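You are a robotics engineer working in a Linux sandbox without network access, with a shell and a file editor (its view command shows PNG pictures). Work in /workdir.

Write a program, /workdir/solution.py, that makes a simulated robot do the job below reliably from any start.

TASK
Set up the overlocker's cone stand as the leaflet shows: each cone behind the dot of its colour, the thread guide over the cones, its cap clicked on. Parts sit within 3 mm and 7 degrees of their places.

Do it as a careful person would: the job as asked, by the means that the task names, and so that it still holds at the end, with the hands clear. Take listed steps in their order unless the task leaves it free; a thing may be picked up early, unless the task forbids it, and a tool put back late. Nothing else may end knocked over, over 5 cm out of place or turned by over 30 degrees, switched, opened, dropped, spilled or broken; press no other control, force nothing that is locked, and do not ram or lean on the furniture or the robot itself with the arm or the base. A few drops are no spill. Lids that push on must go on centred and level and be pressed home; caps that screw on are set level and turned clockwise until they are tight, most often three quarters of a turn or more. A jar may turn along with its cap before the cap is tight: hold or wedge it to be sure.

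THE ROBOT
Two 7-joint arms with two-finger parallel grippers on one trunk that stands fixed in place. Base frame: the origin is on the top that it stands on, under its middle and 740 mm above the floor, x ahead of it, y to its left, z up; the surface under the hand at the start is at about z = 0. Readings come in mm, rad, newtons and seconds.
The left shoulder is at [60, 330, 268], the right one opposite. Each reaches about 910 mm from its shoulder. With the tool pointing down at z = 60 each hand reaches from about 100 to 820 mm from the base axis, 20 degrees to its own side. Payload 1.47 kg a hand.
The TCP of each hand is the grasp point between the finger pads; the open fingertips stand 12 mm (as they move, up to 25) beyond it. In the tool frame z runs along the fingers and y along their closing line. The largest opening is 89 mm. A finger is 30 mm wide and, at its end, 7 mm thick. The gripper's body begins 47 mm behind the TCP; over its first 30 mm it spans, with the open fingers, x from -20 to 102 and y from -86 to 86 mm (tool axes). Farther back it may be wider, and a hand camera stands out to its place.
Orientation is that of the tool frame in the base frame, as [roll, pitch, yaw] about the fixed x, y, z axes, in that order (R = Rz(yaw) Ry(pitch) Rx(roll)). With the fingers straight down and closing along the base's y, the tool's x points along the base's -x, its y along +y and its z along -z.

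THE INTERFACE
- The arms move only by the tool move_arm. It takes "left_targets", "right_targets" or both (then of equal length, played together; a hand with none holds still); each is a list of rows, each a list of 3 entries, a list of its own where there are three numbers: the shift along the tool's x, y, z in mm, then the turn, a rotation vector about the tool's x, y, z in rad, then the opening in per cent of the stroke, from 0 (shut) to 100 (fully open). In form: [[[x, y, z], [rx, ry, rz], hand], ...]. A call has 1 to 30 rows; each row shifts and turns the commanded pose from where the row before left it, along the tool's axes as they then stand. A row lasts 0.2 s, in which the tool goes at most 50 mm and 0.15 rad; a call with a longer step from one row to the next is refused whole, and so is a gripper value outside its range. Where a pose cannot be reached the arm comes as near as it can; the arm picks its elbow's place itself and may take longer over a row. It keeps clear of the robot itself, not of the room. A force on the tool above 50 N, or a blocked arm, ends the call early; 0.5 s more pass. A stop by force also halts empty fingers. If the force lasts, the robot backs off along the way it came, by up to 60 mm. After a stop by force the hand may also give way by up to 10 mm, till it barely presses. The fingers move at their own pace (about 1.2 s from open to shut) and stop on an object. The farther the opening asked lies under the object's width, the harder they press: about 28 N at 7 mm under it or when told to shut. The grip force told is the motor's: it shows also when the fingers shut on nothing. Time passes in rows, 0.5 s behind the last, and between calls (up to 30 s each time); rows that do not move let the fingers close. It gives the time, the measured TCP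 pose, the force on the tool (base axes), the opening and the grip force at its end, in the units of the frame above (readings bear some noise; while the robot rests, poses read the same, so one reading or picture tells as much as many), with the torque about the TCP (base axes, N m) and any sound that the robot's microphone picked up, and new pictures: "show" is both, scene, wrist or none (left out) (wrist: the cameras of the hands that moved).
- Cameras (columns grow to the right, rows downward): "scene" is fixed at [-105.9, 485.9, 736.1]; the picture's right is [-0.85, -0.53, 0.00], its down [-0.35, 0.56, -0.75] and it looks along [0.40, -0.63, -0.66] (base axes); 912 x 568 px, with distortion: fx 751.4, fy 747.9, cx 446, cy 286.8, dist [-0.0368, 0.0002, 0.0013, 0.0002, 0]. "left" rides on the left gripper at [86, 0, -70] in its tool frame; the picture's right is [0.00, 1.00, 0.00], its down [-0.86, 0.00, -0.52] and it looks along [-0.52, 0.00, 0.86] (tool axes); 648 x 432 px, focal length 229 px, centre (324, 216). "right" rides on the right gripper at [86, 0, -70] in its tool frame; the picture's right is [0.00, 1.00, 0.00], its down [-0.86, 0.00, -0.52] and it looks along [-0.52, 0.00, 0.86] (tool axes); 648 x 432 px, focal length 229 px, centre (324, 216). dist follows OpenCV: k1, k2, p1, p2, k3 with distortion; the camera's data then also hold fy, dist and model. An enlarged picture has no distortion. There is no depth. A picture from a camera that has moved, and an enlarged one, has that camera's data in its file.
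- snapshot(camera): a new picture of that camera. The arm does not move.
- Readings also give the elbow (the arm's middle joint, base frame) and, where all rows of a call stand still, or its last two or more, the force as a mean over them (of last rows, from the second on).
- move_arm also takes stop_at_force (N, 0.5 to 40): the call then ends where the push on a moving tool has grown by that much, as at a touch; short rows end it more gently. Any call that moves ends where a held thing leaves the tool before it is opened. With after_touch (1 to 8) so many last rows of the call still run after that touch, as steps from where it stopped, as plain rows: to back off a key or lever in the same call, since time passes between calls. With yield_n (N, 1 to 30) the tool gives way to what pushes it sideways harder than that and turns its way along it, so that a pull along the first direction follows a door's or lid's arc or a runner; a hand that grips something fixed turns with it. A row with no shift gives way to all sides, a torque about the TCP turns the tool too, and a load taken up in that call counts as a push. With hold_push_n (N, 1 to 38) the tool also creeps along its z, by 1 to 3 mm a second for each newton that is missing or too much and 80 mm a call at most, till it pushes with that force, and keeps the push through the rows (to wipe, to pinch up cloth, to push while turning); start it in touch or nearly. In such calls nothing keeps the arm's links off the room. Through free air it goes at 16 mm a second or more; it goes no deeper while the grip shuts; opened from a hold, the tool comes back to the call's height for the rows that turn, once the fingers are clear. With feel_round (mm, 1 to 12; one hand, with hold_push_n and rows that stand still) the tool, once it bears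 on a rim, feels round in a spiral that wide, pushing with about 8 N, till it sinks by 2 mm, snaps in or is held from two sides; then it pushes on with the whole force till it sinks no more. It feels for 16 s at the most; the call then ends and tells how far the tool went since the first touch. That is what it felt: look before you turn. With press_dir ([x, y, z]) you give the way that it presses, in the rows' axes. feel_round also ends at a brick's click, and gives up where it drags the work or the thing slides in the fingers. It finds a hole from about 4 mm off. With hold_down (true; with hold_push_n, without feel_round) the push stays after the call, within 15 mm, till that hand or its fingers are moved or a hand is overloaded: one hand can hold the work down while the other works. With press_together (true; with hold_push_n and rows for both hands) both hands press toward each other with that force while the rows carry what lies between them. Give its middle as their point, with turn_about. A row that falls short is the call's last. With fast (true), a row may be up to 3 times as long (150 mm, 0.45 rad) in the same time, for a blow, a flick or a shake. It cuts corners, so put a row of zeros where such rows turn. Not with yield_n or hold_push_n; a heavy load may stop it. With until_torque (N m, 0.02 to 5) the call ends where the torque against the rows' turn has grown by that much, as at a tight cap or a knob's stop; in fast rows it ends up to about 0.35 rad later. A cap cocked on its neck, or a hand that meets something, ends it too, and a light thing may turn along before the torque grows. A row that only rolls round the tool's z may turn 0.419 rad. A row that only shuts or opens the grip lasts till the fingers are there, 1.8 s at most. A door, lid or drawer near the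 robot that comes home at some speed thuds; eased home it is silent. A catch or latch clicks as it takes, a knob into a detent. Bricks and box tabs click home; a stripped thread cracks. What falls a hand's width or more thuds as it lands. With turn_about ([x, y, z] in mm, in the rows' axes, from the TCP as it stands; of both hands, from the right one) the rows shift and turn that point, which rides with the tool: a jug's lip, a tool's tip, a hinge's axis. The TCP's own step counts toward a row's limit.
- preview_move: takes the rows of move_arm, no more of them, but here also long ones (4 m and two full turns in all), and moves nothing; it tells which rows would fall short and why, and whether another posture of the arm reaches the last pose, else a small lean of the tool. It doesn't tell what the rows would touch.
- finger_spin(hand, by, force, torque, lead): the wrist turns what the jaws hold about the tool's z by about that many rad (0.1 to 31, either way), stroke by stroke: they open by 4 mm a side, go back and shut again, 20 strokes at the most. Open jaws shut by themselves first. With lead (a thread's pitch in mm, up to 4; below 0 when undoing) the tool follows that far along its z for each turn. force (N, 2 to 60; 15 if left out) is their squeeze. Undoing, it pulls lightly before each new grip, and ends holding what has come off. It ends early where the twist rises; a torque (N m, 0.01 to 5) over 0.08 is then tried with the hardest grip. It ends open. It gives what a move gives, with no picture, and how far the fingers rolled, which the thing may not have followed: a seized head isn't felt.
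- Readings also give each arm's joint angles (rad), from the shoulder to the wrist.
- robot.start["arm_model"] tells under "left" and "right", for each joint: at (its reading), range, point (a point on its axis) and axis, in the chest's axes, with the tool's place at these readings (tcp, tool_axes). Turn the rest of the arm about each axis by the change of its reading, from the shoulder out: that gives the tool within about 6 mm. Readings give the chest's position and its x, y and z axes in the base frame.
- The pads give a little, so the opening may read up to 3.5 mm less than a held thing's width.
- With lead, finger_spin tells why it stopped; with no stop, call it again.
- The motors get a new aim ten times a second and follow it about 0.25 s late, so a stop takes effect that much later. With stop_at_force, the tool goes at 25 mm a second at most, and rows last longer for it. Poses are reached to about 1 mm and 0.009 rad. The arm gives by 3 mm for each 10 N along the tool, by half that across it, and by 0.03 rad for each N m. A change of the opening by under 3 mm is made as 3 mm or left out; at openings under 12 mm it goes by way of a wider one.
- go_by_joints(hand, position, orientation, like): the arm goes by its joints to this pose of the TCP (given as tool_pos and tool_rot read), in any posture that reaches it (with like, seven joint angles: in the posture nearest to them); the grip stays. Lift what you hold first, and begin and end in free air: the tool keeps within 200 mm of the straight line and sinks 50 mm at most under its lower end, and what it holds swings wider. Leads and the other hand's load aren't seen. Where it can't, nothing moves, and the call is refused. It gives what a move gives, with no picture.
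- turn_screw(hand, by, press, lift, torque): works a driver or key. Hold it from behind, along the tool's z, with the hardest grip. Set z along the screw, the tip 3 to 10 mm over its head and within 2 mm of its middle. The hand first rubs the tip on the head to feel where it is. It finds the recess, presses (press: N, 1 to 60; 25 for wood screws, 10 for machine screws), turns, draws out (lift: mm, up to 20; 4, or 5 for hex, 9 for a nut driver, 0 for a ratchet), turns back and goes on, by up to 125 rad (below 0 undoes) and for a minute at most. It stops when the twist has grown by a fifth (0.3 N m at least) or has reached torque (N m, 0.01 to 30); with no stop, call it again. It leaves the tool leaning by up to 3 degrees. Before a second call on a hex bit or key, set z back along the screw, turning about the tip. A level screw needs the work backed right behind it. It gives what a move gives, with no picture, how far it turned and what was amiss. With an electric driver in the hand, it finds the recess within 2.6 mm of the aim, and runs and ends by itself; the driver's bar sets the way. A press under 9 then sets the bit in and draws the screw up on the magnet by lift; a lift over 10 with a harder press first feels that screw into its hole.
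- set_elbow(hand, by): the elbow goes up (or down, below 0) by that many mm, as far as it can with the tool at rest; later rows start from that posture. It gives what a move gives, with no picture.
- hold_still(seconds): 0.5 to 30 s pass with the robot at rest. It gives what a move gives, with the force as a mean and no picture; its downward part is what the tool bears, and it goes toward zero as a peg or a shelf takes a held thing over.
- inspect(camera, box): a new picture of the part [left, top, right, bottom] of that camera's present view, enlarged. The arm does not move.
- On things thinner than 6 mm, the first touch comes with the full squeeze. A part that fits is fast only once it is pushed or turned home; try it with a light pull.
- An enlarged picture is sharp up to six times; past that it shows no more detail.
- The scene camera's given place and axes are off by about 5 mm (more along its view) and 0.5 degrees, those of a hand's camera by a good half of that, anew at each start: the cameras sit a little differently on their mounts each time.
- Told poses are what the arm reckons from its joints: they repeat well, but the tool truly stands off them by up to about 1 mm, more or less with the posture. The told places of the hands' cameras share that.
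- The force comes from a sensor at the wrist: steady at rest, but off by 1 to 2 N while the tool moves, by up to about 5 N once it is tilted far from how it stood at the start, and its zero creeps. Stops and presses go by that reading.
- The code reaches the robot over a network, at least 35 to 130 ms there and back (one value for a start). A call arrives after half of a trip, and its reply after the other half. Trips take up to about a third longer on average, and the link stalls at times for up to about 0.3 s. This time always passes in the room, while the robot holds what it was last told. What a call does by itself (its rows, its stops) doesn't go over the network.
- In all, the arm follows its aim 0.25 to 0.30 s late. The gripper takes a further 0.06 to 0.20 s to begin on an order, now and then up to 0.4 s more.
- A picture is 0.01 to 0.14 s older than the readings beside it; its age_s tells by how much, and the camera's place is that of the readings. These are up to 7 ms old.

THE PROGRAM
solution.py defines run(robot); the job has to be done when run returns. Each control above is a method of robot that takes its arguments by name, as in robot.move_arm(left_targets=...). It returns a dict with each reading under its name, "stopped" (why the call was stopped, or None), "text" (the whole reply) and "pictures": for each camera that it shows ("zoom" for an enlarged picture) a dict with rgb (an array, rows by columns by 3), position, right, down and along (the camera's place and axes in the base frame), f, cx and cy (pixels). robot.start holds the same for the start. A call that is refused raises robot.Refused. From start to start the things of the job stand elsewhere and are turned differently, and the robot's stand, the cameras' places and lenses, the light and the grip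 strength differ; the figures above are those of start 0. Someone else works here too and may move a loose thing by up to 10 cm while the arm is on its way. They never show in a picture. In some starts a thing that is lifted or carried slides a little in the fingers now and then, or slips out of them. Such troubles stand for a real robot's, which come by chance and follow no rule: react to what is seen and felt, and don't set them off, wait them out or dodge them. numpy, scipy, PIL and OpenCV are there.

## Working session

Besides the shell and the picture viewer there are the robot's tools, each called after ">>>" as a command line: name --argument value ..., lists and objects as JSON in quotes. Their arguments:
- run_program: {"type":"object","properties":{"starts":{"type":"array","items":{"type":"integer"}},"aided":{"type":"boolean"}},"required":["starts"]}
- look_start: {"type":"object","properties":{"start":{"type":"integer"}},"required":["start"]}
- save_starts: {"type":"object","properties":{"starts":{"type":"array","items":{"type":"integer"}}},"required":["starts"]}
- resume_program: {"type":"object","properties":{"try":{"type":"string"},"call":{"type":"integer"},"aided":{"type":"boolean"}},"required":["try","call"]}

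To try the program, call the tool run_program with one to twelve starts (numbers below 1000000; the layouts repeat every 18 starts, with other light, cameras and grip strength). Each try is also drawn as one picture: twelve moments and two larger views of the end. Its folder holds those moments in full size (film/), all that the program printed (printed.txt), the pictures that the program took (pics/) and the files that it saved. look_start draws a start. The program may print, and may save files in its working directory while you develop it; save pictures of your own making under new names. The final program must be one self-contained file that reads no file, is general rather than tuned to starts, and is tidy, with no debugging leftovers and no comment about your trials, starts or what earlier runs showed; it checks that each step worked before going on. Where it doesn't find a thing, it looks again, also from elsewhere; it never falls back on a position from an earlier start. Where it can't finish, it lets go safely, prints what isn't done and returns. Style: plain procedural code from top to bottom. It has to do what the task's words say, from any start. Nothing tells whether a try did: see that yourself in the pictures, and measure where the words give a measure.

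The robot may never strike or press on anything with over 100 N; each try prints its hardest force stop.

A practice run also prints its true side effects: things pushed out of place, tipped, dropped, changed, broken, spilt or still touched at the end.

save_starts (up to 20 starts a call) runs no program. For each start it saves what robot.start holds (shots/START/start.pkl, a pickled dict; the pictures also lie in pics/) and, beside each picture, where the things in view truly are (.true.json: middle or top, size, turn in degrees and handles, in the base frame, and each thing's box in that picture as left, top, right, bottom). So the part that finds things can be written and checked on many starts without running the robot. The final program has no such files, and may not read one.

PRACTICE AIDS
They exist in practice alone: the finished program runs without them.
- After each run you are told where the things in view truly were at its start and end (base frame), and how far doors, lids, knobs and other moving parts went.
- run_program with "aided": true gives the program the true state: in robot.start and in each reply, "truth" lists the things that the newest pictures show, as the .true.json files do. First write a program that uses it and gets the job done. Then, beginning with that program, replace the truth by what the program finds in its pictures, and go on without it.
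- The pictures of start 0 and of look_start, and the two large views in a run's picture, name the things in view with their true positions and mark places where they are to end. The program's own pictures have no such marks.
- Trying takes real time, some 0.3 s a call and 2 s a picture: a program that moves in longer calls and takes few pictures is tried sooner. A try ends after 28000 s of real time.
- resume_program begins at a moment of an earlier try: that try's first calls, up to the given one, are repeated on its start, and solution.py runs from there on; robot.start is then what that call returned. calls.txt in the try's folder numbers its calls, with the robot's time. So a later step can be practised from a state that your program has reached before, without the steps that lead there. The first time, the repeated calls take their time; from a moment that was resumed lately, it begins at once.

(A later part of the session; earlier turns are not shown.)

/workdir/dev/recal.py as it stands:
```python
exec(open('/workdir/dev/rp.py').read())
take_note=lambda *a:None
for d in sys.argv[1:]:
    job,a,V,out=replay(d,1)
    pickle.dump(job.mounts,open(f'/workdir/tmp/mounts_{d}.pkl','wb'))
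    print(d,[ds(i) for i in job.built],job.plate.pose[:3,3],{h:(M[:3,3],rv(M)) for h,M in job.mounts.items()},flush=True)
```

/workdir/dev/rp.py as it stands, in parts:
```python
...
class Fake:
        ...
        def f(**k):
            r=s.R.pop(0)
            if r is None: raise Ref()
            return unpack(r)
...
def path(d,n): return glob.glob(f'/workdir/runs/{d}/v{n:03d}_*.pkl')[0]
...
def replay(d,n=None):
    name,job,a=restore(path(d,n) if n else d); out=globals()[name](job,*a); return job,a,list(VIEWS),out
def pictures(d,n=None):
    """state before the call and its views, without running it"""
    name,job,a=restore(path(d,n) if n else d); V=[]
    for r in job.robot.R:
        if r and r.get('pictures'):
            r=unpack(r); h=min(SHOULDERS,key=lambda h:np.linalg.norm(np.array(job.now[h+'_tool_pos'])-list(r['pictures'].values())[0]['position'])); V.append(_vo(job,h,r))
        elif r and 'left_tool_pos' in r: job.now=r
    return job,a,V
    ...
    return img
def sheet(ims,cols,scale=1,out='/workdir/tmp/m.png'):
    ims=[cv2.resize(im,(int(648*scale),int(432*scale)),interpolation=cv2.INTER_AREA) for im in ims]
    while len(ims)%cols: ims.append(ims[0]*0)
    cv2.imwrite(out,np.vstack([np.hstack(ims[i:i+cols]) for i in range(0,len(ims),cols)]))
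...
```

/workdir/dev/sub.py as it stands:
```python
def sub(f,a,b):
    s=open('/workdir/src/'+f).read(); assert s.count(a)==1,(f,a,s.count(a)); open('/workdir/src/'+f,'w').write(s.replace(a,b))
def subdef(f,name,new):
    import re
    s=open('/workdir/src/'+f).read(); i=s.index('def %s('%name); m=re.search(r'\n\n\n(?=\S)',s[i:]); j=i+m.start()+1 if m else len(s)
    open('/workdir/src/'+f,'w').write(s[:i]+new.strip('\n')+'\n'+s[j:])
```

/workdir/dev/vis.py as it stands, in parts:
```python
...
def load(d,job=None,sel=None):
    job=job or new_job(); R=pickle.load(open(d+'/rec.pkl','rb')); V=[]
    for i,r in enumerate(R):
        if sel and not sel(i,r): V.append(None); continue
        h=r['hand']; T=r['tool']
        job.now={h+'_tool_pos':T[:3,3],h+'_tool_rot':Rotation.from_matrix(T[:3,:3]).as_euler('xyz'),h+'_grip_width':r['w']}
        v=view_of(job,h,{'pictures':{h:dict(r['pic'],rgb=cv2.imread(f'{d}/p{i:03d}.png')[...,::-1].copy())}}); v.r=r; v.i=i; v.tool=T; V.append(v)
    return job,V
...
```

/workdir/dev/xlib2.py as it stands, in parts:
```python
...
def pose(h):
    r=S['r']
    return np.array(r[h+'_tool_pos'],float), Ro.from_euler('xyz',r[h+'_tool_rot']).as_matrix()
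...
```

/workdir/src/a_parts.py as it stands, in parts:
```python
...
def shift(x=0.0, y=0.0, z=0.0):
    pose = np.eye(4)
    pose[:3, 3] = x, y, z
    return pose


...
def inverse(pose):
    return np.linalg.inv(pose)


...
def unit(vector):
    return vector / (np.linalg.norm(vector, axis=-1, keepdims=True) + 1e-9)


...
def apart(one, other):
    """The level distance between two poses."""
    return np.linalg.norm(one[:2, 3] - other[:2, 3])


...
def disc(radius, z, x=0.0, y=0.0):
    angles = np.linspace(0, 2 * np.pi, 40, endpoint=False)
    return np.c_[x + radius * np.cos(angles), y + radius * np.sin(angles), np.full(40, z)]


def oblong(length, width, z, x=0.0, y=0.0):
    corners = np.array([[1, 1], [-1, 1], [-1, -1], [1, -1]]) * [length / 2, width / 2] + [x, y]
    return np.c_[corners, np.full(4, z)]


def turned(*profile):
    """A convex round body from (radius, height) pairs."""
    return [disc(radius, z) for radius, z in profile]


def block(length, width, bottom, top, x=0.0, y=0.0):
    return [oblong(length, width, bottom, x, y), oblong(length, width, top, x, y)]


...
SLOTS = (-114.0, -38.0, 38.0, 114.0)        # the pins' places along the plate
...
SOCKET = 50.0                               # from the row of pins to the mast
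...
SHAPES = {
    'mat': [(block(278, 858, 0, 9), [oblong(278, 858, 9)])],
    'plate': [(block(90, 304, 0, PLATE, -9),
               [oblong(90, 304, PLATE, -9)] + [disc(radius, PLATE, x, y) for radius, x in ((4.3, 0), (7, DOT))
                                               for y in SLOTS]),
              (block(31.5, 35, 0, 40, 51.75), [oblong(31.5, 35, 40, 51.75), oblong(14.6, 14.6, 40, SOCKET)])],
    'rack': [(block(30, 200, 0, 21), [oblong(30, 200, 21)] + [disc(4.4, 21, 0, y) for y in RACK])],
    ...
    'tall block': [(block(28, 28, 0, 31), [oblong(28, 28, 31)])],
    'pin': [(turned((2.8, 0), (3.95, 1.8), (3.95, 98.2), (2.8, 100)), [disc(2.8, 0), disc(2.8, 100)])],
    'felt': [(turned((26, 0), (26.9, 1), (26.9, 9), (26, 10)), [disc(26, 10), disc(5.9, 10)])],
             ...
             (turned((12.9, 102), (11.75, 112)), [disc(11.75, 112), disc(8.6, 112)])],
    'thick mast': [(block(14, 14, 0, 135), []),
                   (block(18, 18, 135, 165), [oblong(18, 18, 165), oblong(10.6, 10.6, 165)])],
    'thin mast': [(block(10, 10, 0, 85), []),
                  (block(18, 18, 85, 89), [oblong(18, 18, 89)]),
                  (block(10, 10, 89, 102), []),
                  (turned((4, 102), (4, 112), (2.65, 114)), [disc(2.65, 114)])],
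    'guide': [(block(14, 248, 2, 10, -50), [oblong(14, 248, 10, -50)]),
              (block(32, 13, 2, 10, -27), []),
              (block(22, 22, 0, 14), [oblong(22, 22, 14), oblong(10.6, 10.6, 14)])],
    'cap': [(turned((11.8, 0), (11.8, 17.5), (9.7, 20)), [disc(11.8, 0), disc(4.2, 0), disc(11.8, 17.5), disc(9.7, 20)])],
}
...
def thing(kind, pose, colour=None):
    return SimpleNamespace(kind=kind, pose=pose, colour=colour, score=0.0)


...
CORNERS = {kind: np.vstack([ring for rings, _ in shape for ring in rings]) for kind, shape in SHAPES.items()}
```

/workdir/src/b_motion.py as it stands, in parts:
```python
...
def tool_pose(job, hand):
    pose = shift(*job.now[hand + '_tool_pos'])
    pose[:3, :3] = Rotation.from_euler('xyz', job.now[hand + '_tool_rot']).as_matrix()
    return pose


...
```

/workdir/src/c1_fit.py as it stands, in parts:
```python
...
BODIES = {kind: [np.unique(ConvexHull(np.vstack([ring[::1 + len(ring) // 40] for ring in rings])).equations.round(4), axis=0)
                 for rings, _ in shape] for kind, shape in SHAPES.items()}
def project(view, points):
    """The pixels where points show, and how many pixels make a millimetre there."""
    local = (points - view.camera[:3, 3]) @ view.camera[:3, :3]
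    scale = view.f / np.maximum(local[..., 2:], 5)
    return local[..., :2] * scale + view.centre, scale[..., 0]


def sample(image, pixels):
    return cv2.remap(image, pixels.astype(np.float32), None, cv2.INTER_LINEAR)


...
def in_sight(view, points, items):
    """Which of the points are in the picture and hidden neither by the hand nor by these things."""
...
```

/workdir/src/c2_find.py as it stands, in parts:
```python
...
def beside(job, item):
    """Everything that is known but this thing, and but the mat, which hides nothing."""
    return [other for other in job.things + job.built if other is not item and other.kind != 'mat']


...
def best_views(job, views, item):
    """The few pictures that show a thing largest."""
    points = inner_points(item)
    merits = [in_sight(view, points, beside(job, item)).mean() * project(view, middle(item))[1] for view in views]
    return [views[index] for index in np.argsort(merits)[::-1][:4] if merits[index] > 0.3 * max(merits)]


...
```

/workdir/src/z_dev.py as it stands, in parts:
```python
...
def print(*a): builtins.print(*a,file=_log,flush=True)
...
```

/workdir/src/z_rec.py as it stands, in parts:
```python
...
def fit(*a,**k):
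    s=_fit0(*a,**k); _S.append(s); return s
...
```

```bash
cd /workdir && export OMP_NUM_THREADS=1 OPENBLAS_NUM_THREADS=1 && sed -i 's/block(90, 304, 0, PLATE, -9)/block(86, 304, 0, PLATE, -7)/; s/oblong(90, 304, PLATE, -9)/oblong(86, 304, PLATE, -7)/' src/a_parts.py
(python3 dev/recal.py 025_start63 025_start65 025_start66 025_start64 > tmp/r1.txt &  python3 dev/recal.py 025_start68 025_start69 025_start72 025_start73 > tmp/r2.txt; wait); cat tmp/r1.txt tmp/r2.txt | sed "s/array//g; s/'rack.*'\] //"
cat >> dev/rp.py <<'E'
_restore0=restore
def restore(f):
    name,job,a=_restore0(f); m='/workdir/tmp/mounts_%s.pkl'%f.split('/')[-2]
    if name!='get_bearings' and os.path.exists(m): job.mounts=pickle.load(open(m,'rb'))
    return name,job,a
E
cat > dev/shape.py <<'E'
"""shape.py KIND : coordinate descent on shape numbers over recorded close views"""
exec(open('/workdir/dev/rp.py').read())
import re
kind=sys.argv[1]
P={'thin mast':(dict(a=10,f0=85,f1=89,fw=18,s=102,r=4,c=112,rt=2.65),lambda a,f0,f1,fw,s,r,c,rt:[(block(a,a,0,f0),[]),(block(fw,fw,f0,f1),[oblong(fw,fw,f1)]),(block(a,a,f1,s),[oblong(a,a,s)]),(turned((r,s),(r,c),(rt,114)),[disc(rt,114)])]),
'thick mast':(dict(a=14,c=135,w=18,h=10.6),lambda a,c,w,h:[(block(a,a,0,c),[]),(block(w,w,c,165),[oblong(w,w,165),oblong(h,h,165)])]),
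'guide':(dict(bw=14,b0=2,b1=10,bx=-50,aw=13,w=22,z0=0,h=10.6),lambda bw,b0,b1,bx,aw,w,z0,h:[(block(bw,248,b0,b1,bx),[oblong(bw,248,b1,bx)]),(block(32,aw,b0,b1,-27),[]),(block(w,w,z0,14),[oblong(w,w,14),oblong(h,h,14)])]),
'plate':(dict(x0=-50,x1=36,L=304,dr=7,dx=-40,hr=4.3,s1=67.5,sw=35,sh=40,h=14.6),lambda x0,x1,L,dr,dx,hr,s1,sw,sh,h:[(block(x1-x0,L,0,22,(x0+x1)/2),[oblong(x1-x0,L,22,(x0+x1)/2)]+[disc(r,22,x,y) for r,x in((hr,0),(dr,dx)) for y in SLOTS]),(block(s1-x1,sw,0,sh,(s1+x1)/2),[oblong(s1-x1,sw,sh,(s1+x1)/2),oblong(h,h,sh,50)])]),
'cap':(dict(r=11.8,c=17.5,rt=9.7),lambda r,c,rt:[(turned((r,0),(r,c),(rt,20)),[disc(r,0),disc(4.2,0),disc(r,c),disc(rt,20)])]),
'felt':(dict(r=26.9,rt=26,h=5.9,c=9),lambda r,rt,h,c:[(turned((rt,0),(r,10-c),(r,c),(rt,10)),[disc(rt,10),disc(h,10)])]),
'holder':(dict(r0=21,r1=16.9,c=33.6,rt=13,h=4.45),lambda r0,r1,c,rt,h:[(turned((r0,0),(r1,c),(rt,38)),[disc(r0,0),disc(6.5,0),disc(rt,38),disc(h,38)])]),
}
p,build=P[kind]
def setshape(p):
    SHAPES[kind]=build(**p); CORNERS[kind]=np.vstack([r for rings,_ in SHAPES[kind] for r in rings])
    BODIES[kind]=[np.unique(ConvexHull(np.vstack([ring[::1+len(ring)//40] for ring in rings])).equations.round(4),axis=0) for rings,_ in SHAPES[kind]]
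D=[]
for d in ('025_start63','025_start65','025_start69','025_start72','025_start66','025_start68'):
    L=open(f'/workdir/runs/{d}/log.txt').read()
    if kind=='plate':
        ns=[int(x) for x in re.findall(r'v(\d+) measure_seat',L)]
        for n in ns[0:8:3]+ns[-7:-2]:
            job,a,V,out=replay(d,n)
            if a[0].item.kind in('pin','felt','thick mast'): D.append((V,job.plate.pose,beside(job,job.plate)+[thing(a[0].item.kind,tool_pose(job,a[0].hand)@inverse(a[0].grip))]))
    else:
        for n in [int(x) for x in re.findall(r'v(\d+) (?:measure_loose|sits) \[\d+s\] '+kind+r'\([-\d,]*\) s0.[6-9]',L)][:3]:
            job,a,V,out=replay(d,n); it=a[1]
            if 'loose' in path(d,n): it.pose=shift(z=(21 if kind=='guide' else 9 if it.pose[2,3]>4 else 0)-it.pose[2,3])@it.pose; fit(V,it,[],it.pose,(3,3,.1,.02,.02,.05),(8,8,0))
            D.append((V,it.pose,[o for o in beside(job,it) if not (o.kind==kind and apart(o.pose,it.pose)<10)]))
def score(p):
    setshape(p); return np.mean([fit(V,thing(kind,pose),O,pose,(1,1,.3,.005,.005,.01)) for V,pose,O in D])
best=score(p); print(kind,len(D),'%.3f'%best,flush=True)
for step in (1.5,0.6,0.25):
    for k in p:
        for sg in (1,-1):
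            n=0
            while n<4:
                q=dict(p); q[k]=round(p[k]+sg*step,2)
                try: s=score(q)
                except Exception: break
                if s<=best+0.0007: break
                p,best,n=q,s,n+1
            if n: break
print('%.3f'%best,p)
E
(for k in "thin mast" guide cap felt; do python3 dev/shape.py "$k"; done > tmp/r1.txt 2>&1 & for k in plate "thick mast" holder; do python3 dev/shape.py "$k"; done > tmp/r2.txt 2>&1; wait); cat tmp/r1.txt tmp/r2.txt
```

```text
025_start63 ['mat(332,-202,4) s0.55', 'plate(250,-200,20) s0.41', [ 257.3 -199.9    9.4] {'left': (([2.8, 0.9, 1.1]), ([ 0. ,  0.3, -0.5])), 'right': (([1.3, 0.5, 2. ]), ([ 0.3,  0.4, -0. ]))}
025_start65 ['mat(333,103,4) s0.60', 'plate(250,100,20) s0.66', [257.1  99.8   9. ] {'left': (([-0.3, -0.4,  5.9]), ([0.2, 1. , 0.2])), 'right': (([-2. ,  1.6,  2.1]), ([ 0.1, -0.1, -0. ]))}
025_start66 ['mat(332,-204,4) s0.55', 'plate(250,-201,20) s0.55', [ 257.3 -200.7    8.8] {'left': (([-2.1,  1.2, -0. ]), ([0.5, 0.1, 0.7])), 'right': (([-1.9, -0.1,  3.7]), ([-0.3, -0.1, -0. ]))}
025_start64 ['mat(331,-196,4) s0.48', 'plate(250,-200,20) s0.50', [ 257.2 -199.7    9.3] {'left': (([ 2. ,  1.3, -0.3]), ([0.5, 0.3, 0.6])), 'right': (([ 2. , -0.5,  3.6]), ([-0.2, -0.2, -0.3]))}
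025_start68 ['mat(332,-103,4) s0.56', 'plate(250,-100,20) s0.48', [ 256.9 -100.3    9.3] {'left': (([ 1.7, -0.3,  1.8]), ([-0.1, -0.2,  0.2])), 'right': (([-0.4,  2.1,  8.2]), ([ 0.5, -0.1,  0. ]))}
025_start69 ['mat(332,-155,4) s0.57', 'plate(250,-150,19) s0.57', [ 257.2 -150.5    8.3] {'left': (([ 0.3, -2.9,  4.3]), ([ 0.3,  0.1, -0.2])), 'right': (([ 3.4, -1.2, -1. ]), ([-0.5, -0.1,  0.7]))}
025_start72 ['mat(281,-203,4) s0.52', 'plate(200,-201,20) s0.62', [ 207.2 -200.7    9. ] {'left': (([-1.5,  0.7, -1.9]), ([0.7, 0. , 0.5])), 'right': (([ 1.3, -0.8, -0.8]), ([-0.1,  0.1,  0. ]))}
025_start73 ['mat(282,-206,4) s0.52', 'plate(200,-200,20) s0.39', [ 207.4 -199.9    8.8] {'left': (([-1.9, -2.5,  2. ]), ([0.1, 0.1, 0.3])), 'right': (([0.4, 0.7, 2.9]), ([ 0.2, -0.8,  0.7]))}
thin mast 12 0.664
0.702 {'a': 9.75, 'f0': 85.9, 'f1': 89.25, 'fw': 17.65, 's': 101.4, 'r': 4, 'c': 111.35, 'rt': 2.9}
guide 8 0.691
0.755 {'bw': 14, 'b0': 0.5, 'b1': 10, 'bx': -49.65, 'aw': 13.9, 'w': 21.75, 'z0': 1.25, 'h': 10.35}
cap 9 0.685
0.692 {'r': 11.8, 'c': 17.5, 'rt': 9.95}
felt 18 0.683
0.690 {'r': 26.9, 'rt': 26, 'h': 5.9, 'c': 8.4}
plate 23 0.760
0.791 {'x0': -50, 'x1': 36, 'L': 304, 'dr': 7, 'dx': -40, 'hr': 4.3, 's1': 67.9, 'sw': 35.85, 'sh': 40, 'h': 14.6}
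thick mast 12 0.663
0.718 {'a': 13.75, 'c': 135.75, 'w': 17.4, 'h': 10.6}
holder 18 0.710
0.710 {'r0': 21, 'r1': 16.9, 'c': 33.6, 'rt': 13, 'h': 4.45}
```

```bash
cd /workdir && export OMP_NUM_THREADS=1 OPENBLAS_NUM_THREADS=1 && cat > tmp/a.py <<'E'
exec(open('dev/rp.py').read())
def ortho(v,x0,x1,y0,y1,z,res):
    X,Y=np.meshgrid(np.arange(x1,x0,-res),np.arange(y1,y0,-res),indexing='ij'); G=np.dstack([X,Y,np.full_like(X,z)])
    im=sample(v.rgb,project(v,G)[0])[...,::-1].copy()
    for x in range(int(x0/50+1)*50,int(x1),50):
        r=int((x1-x)/res); im[r,::6]=(0,255,255); cv2.putText(im,str(x),(2,r),0,.5,(0,255,255),1)
    for y in range(int(y0/50)*50,int(y1),50):
        c=int((y1-y)/res)
        if 0<=c<im.shape[1]: im[::6,c]=(0,255,255); cv2.putText(im,str(y),(c,14),0,.5,(0,255,255),1)
    return im
V=[]
for n in (129,130,132,133,134): V+=pictures('025_start66',n)[2]
P=np.array([[387,-100,21],[387,-300,21],[437,-200,21.]])
ims=[]
for p in P:
    m=[in_sight(v,p+disc(25,0)[::5],[]).all()*project(v,p)[1]*unit(v.camera[:3,3]-p)[2]**4 for v in V]
    for i in np.argsort(m)[::-1][:2]: ims.append(ortho(V[i],p[0]-45,p[0]+45,p[1]-45,p[1]+45,21,0.3)); print(V[i].camera[:3,3])
cv2.imwrite('tmp/m.png',np.hstack([im[:298,:298] for im in ims]))
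E
python3 tmp/a.py
```

```text
[ 399.6 -149.3  414.9]
[359.3 -50.9 424.7]
[ 468.7 -309.2  424.6]
[ 465.  -390.4  425. ]
[ 447.1 -187.2  424.8]
[ 447.1 -187.2  424.8]
```

View /workdir/tmp/m.png

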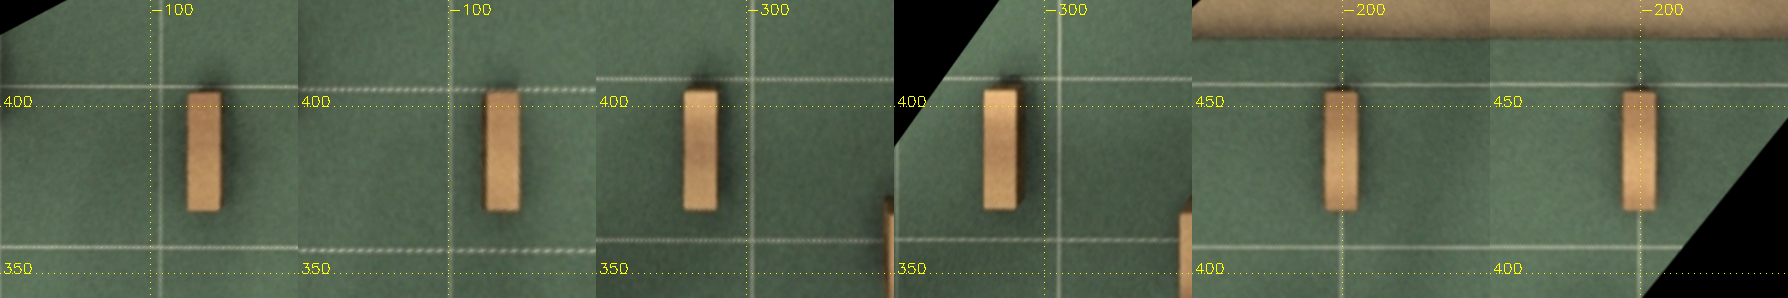

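```bash
cd /workdir && export OMP_NUM_THREADS=1 OPENBLAS_NUM_THREADS=1 && cat > dev/recal.py <<'E'
exec(open('/workdir/dev/rp.py').read())
take_note=lambda *a:None
for d in sys.argv[1:]:
    job,a,V,out=replay(d,1)
    pickle.dump(job.mounts,open(f'/workdir/tmp/mounts_{d}.pkl','wb'))
    V=V[2:]
    for v in V: v.edges={}; v.tints={}
    job.robot=None; pickle.dump((job,V),open(f'/workdir/tmp/bear_{d}.pkl','wb'))
E
cat > tmp/e.py <<'E'
exec(open('dev/sub.py').read())
f='a_parts.py'
sub(f,"(block(31.5, 35, 0, 40, 51.75), [oblong(31.5, 35, 40, 51.75), oblong(14.6, 14.6, 40, SOCKET)])","(block(32, 36, 0, 40, 52), [oblong(32, 36, 40, 52), oblong(14.6, 14.6, 40, SOCKET)])")
sub(f,"""[(block(14, 14, 0, 135), []),
                   (block(18, 18, 135, 165), [oblong(18, 18, 165), oblong(10.6, 10.6, 165)])]""","""[(block(13.8, 13.8, 0, 136), []),
                   (block(17.5, 17.5, 136, 165), [oblong(17.5, 17.5, 165), oblong(10.6, 10.6, 165)])]""")
sub(f,"""[(block(10, 10, 0, 85), []),
                  (block(18, 18, 85, 89), [oblong(18, 18, 89)]),
                  (block(10, 10, 89, 102), []),
                  (turned((4, 102), (4, 112), (2.65, 114)), [disc(2.65, 114)])]""","""[(block(9.8, 9.8, 0, 86), []),
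                  (block(17.7, 17.7, 86, 89), [oblong(17.7, 17.7, 89)]),
                  (block(9.8, 9.8, 89, 101.5), [oblong(9.8, 9.8, 101.5)]),
                  (turned((4, 101.5), (4, 111.4), (2.9, 114)), [disc(2.9, 114)])]""")
sub(f,"""[(block(14, 248, 2, 10, -50), [oblong(14, 248, 10, -50)]),
              (block(32, 13, 2, 10, -27), []),
              (block(22, 22, 0, 14), [oblong(22, 22, 14), oblong(10.6, 10.6, 14)])]""","""[(block(14, 248, 0, 10, -50), [oblong(14, 248, 10, -50)]),
              (block(32, 14, 0, 10, -27), []),
              (block(22, 22, 0, 14), [oblong(22, 22, 14), oblong(10.4, 10.4, 14)])]""")
sub(f,"turned((11.8, 0), (11.8, 17.5), (9.7, 20)), [disc(11.8, 0), disc(4.2, 0), disc(11.8, 17.5), disc(9.7, 20)]","turned((11.8, 0), (11.8, 17.5), (9.9, 20)), [disc(11.8, 0), disc(4.2, 0), disc(11.8, 17.5), disc(9.9, 20)]")
sub(f,"    'pin': [(turned((2.8","    'rests': [(block(36, 10, 0, 12, x, y), [oblong(36, 10, 12, x, y)]) for x, y in ((0, 0), (-50, 84), (-50, -84))],\n    'pin': [(turned((2.8")
E
python3 tmp/e.py
(python3 dev/recal.py 025_start63 025_start65 025_start66 025_start64 &  python3 dev/recal.py 025_start68 025_start69 025_start72 025_start73; wait)
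cat > tmp/a.py <<'E'
exec(open('dev/rp.py').read())
B=[pickle.load(open(f,'rb')) for f in sorted(glob.glob('tmp/bear_*'))]
def setshape(kind,s):
    SHAPES[kind]=s; CORNERS[kind]=np.vstack([r for rings,_ in s for r in rings])
    BODIES[kind]=[np.unique(ConvexHull(np.vstack(rings)).equations.round(4),axis=0) for rings,_ in s]
for kind,at,p,occ in (('mat',(75,0,-9),[278,858,9],None),('rack',(-25,295,0),[30,200,21],None),('tall block',(150,165,0),[28,28,31],'thick mast'),('low block',(100,-155,0),[28,28,24],'thin mast')):
    def score(p):
        setshape(kind,[(block(p[0],p[1],0,p[2]),[oblong(p[0],p[1],p[2])])]); r=[]; ds_=[]
        for job,V in B[::2]:
            it=thing(kind,job.plate.pose@shift(*at)); O=[job.plate]+([thing(occ,it.pose)] if occ else [])
            r.append(fit(best_views(NS(things=[],built=O),V,it) if kind!='mat' else V[:5],it,O,it.pose,(2,2,.1,0,0,.002))); ds_.append((inverse(job.plate.pose)@it.pose)[:2,3])
        return np.mean(r),np.mean(ds_,axis=0)
    best,c=score(p); print(kind,'%.3f'%best)
    for step in (4,2,1):
        for k in range(3):
            for sg in (1,-1):
                while True:
                    q=list(p); q[k]+=sg*step
                    if kind=='mat' and k==2: break
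                    s,cc=score(q)
                    if s<=best+.002: break
                    p,best,c=q,s,cc
    print(p,'%.3f'%best,c)
E
python3 tmp/a.py
```

```text
mat 0.594
[277, 856, 9] 0.601 [75.6 -0.8]
rack 0.560
[29, 200, 21] 0.596 [-24.9 294.3]
tall block 0.603
[28, 28, 29] 0.634 [149.7 164.3]
low block 0.619
[28, 28, 25] 0.622 [  99.3 -154.6]
```

```bash
cd /workdir && awk '/v079 measure_grip/{f=1} /v081 sits/{print; f=0} f' runs/025_start65/log.txt | cut -c1-150;  awk '/v084 measure_grip/{f=1} /v086 sits/{print; f=0} f' runs/025_start65/log.txt | cut -c1-150; awk '/v068 measure_grip/{f=1} /v070 sits/{print; f=0} f' runs/025_start69/log.txt | cut -c1-150; awk '/v079 measure_grip/{f=1} /v081 sits/{print; f=0} f' runs/025_start72/log.txt | cut -c1-150; grep 'take cone' runs/025_start65/log.txt | cut -c1-80
```

```text
  v079 measure_grip [0s] d [ 0.4  0.7 -1.3] r [-0.   0.2 -0. ] s0.65
  v080 measure_seat [0s] d [-0.2  0.1  0. ] r [ 0.4 -0.1 -0. ] s['0.71', '0.53']
   #461 679s l m [258.5  59.2 220.1] F [-0.2 -0.2 -1. ] w 45.6 24.8    
   #462 682s l m [257.6  60.  207.7] F [ 0.2 -0.4 -0.5] w 45.6 24.4 [5]   
   #463 685s l m [257.4  60.3 147. ] F [ 0.2 -0.5 -0.4] w 45.6 24.9 [5]   
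   #464 687s l m [258.2  59.2 139.5] F [-0.3  0.   2.9] w 45.6 24.5 [5]  stopped in row 6 (left hand): touch; the c 
   #465 689s l m [257.4  59.9 138.9] F [-0.1  0.2 -0.3] w 66.0 0.0    
   #466 690s l m [257.9  60.2 217.6] F [ 0.2 -0.5  0. ] w 66.0 0.1    
  v081 sits [0s] cone/b(259,59,94) s0.79 d [ 1.2 -2.7 -0.1] r [-0.1 -0.6  0.2] True
  v084 measure_grip [0s] d [ 1.4  0.7 -0.6] r [0.1 0.3 0. ] s0.66
  v085 measure_seat [0s] d [ 0.6  1.  -0. ] r [-2.  2. -0.] s['0.66', '0.59']
   #485 710s l m [262.9 139.3 219.8] F [ 0.  -0.1 -0.7] w 45.6 24.3    
   #486 712s l m [263.  139.2 207.9] F [ 0.3 -0.2 -0.8] w 45.6 24.3 [5]   
   #487 716s l m [262.1 137.7 146.7] F [-0.1 -0.2 -0.6] w 45.6 24.2 [5]   
   #488 718s l m [261.8 137.6 139.3] F [-0.2 -0.1  1.6] w 45.6 24.4 [5]  stopped in row 6 (left hand): touch; the c 
   #489 719s l m [261.6 137.8 139. ] F [0.2 0.  0.4] w 66.0 0.1    
   #490 720s l m [261.3 137.5 218.6] F [ 0.3 -0.1 -0.2] w 66.0 0.2    
  v086 sits [0s] cone/g(260,136,95) s0.72 d [ 1.  -2.2 -0.1] r [ 1.1 -1.7  0. ] True
  v068 measure_grip [0s] d [ 0.6  0.  -0.2] r [-0.8 -0.3  0. ] s0.72
  v069 measure_seat [0s] d [-0.6 -0.5 -0. ] r [ 2.3  0.9 -0. ] s['0.71', '0.68']
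   #467 623s r m [ 258.6 -268.1  219. ] F [-1.2  1.2 -1.6] w 45.6 26.9    
   #468 626s r m [ 258.8 -267.9  206.9] F [-0.9  1.3 -1.6] w 45.6 26.6 [5]   
   #469 629s r m [ 258.6 -266.6  145.6] F [-0.9  1.2 -1.6] w 45.6 26.8 [5]   
   #470 631s r m [ 259.4 -266.6  138.6] F [-1.2  1.1  0.3] w 45.6 27.0 [5]  stopped in row 6 (right hand): touch; the  
   #471 632s r m [ 259.4 -266.6  138.6] F [-0.9  1.1 -0.9] w 66.0 0.0    
   #472 633s r m [ 258.5 -266.7  216.9] F [-0.8  1.3 -1.2] w 66.0 0.1    
  v070 sits [0s] cone/r(259,-264,94) s0.75 d [0.5 2.3 0.1] r [-0.   0.1 -0.1] True
  v079 measure_grip [0s] d [ 1.   0.1 -1.3] r [ 0.4  0.3 -0. ] s0.71
  v080 measure_seat [0s] d [-3.2  0.4  0. ] r [ 1.  -0.3 -0.1] s['0.73', '0.56']
   #547 769s r m [ 206.5 -241.4  219.9] F [ 0.5  0.3 -1.3] w 45.6 27.3    
   #548 771s r m [ 206.5 -241.5  207.5] F [ 0.5  0.9 -1.5] w 45.6 27.4 [5]   
   #549 774s r m [ 207.3 -240.9  146.8] F [ 0.9  0.6 -1.1] w 45.6 27.4 [5]   
   #550 776s r m [ 207.6 -240.6  139.9] F [0.1 0.6 0. ] w 45.6 27.0 [5]  stopped in row 6 (right hand): touch; the  
   #551 778s r m [ 207.4 -240.9  139.1] F [ 0.6  0.8 -0.9] w 65.7 0.1    
   #552 779s r m [ 207.2 -241.2  217.8] F [ 0.7  0.6 -0.8] w 65.7 0.0    
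  v081 sits [0s] cone/b(207,-241,94) s0.80 d [-0.2 -2.  -0.1] r [-0.4  0.   0.1] True
 take cone/r(321,346,63) s0.60 left cost 9 flip False put toollean 0.01 pitch -0
 take cone/b(411,464,63) s0.49 left cost 4 flip False put toollean 0.01 pitch -0
 take cone/g(323,445,62) s0.46 left cost 3 flip False put toollean 0.00 pitch -0
 take cone/y(434,343,63) s0.38 left cost 4 flip False put toollean 0.00 pitch -0
```

```bash
cd /workdir && python3 -c "
import cv2
im=cv2.imread('runs/025_start72/film.png'); print(im.shape)
h=im.shape[0]
cv2.imwrite('tmp/m.png',im[int(h*0.52):])
"; ls runs/025_start72/film
```

```text
(1000, 1280, 3)
00_0s.png
01_39s.png
02_65s.png
03_136s.png
04_194s.png
05_243s.png
06_338s.png
07_422s.png
08_579s.png
09_798s.png
10_886s.png
11_1008s.png
```

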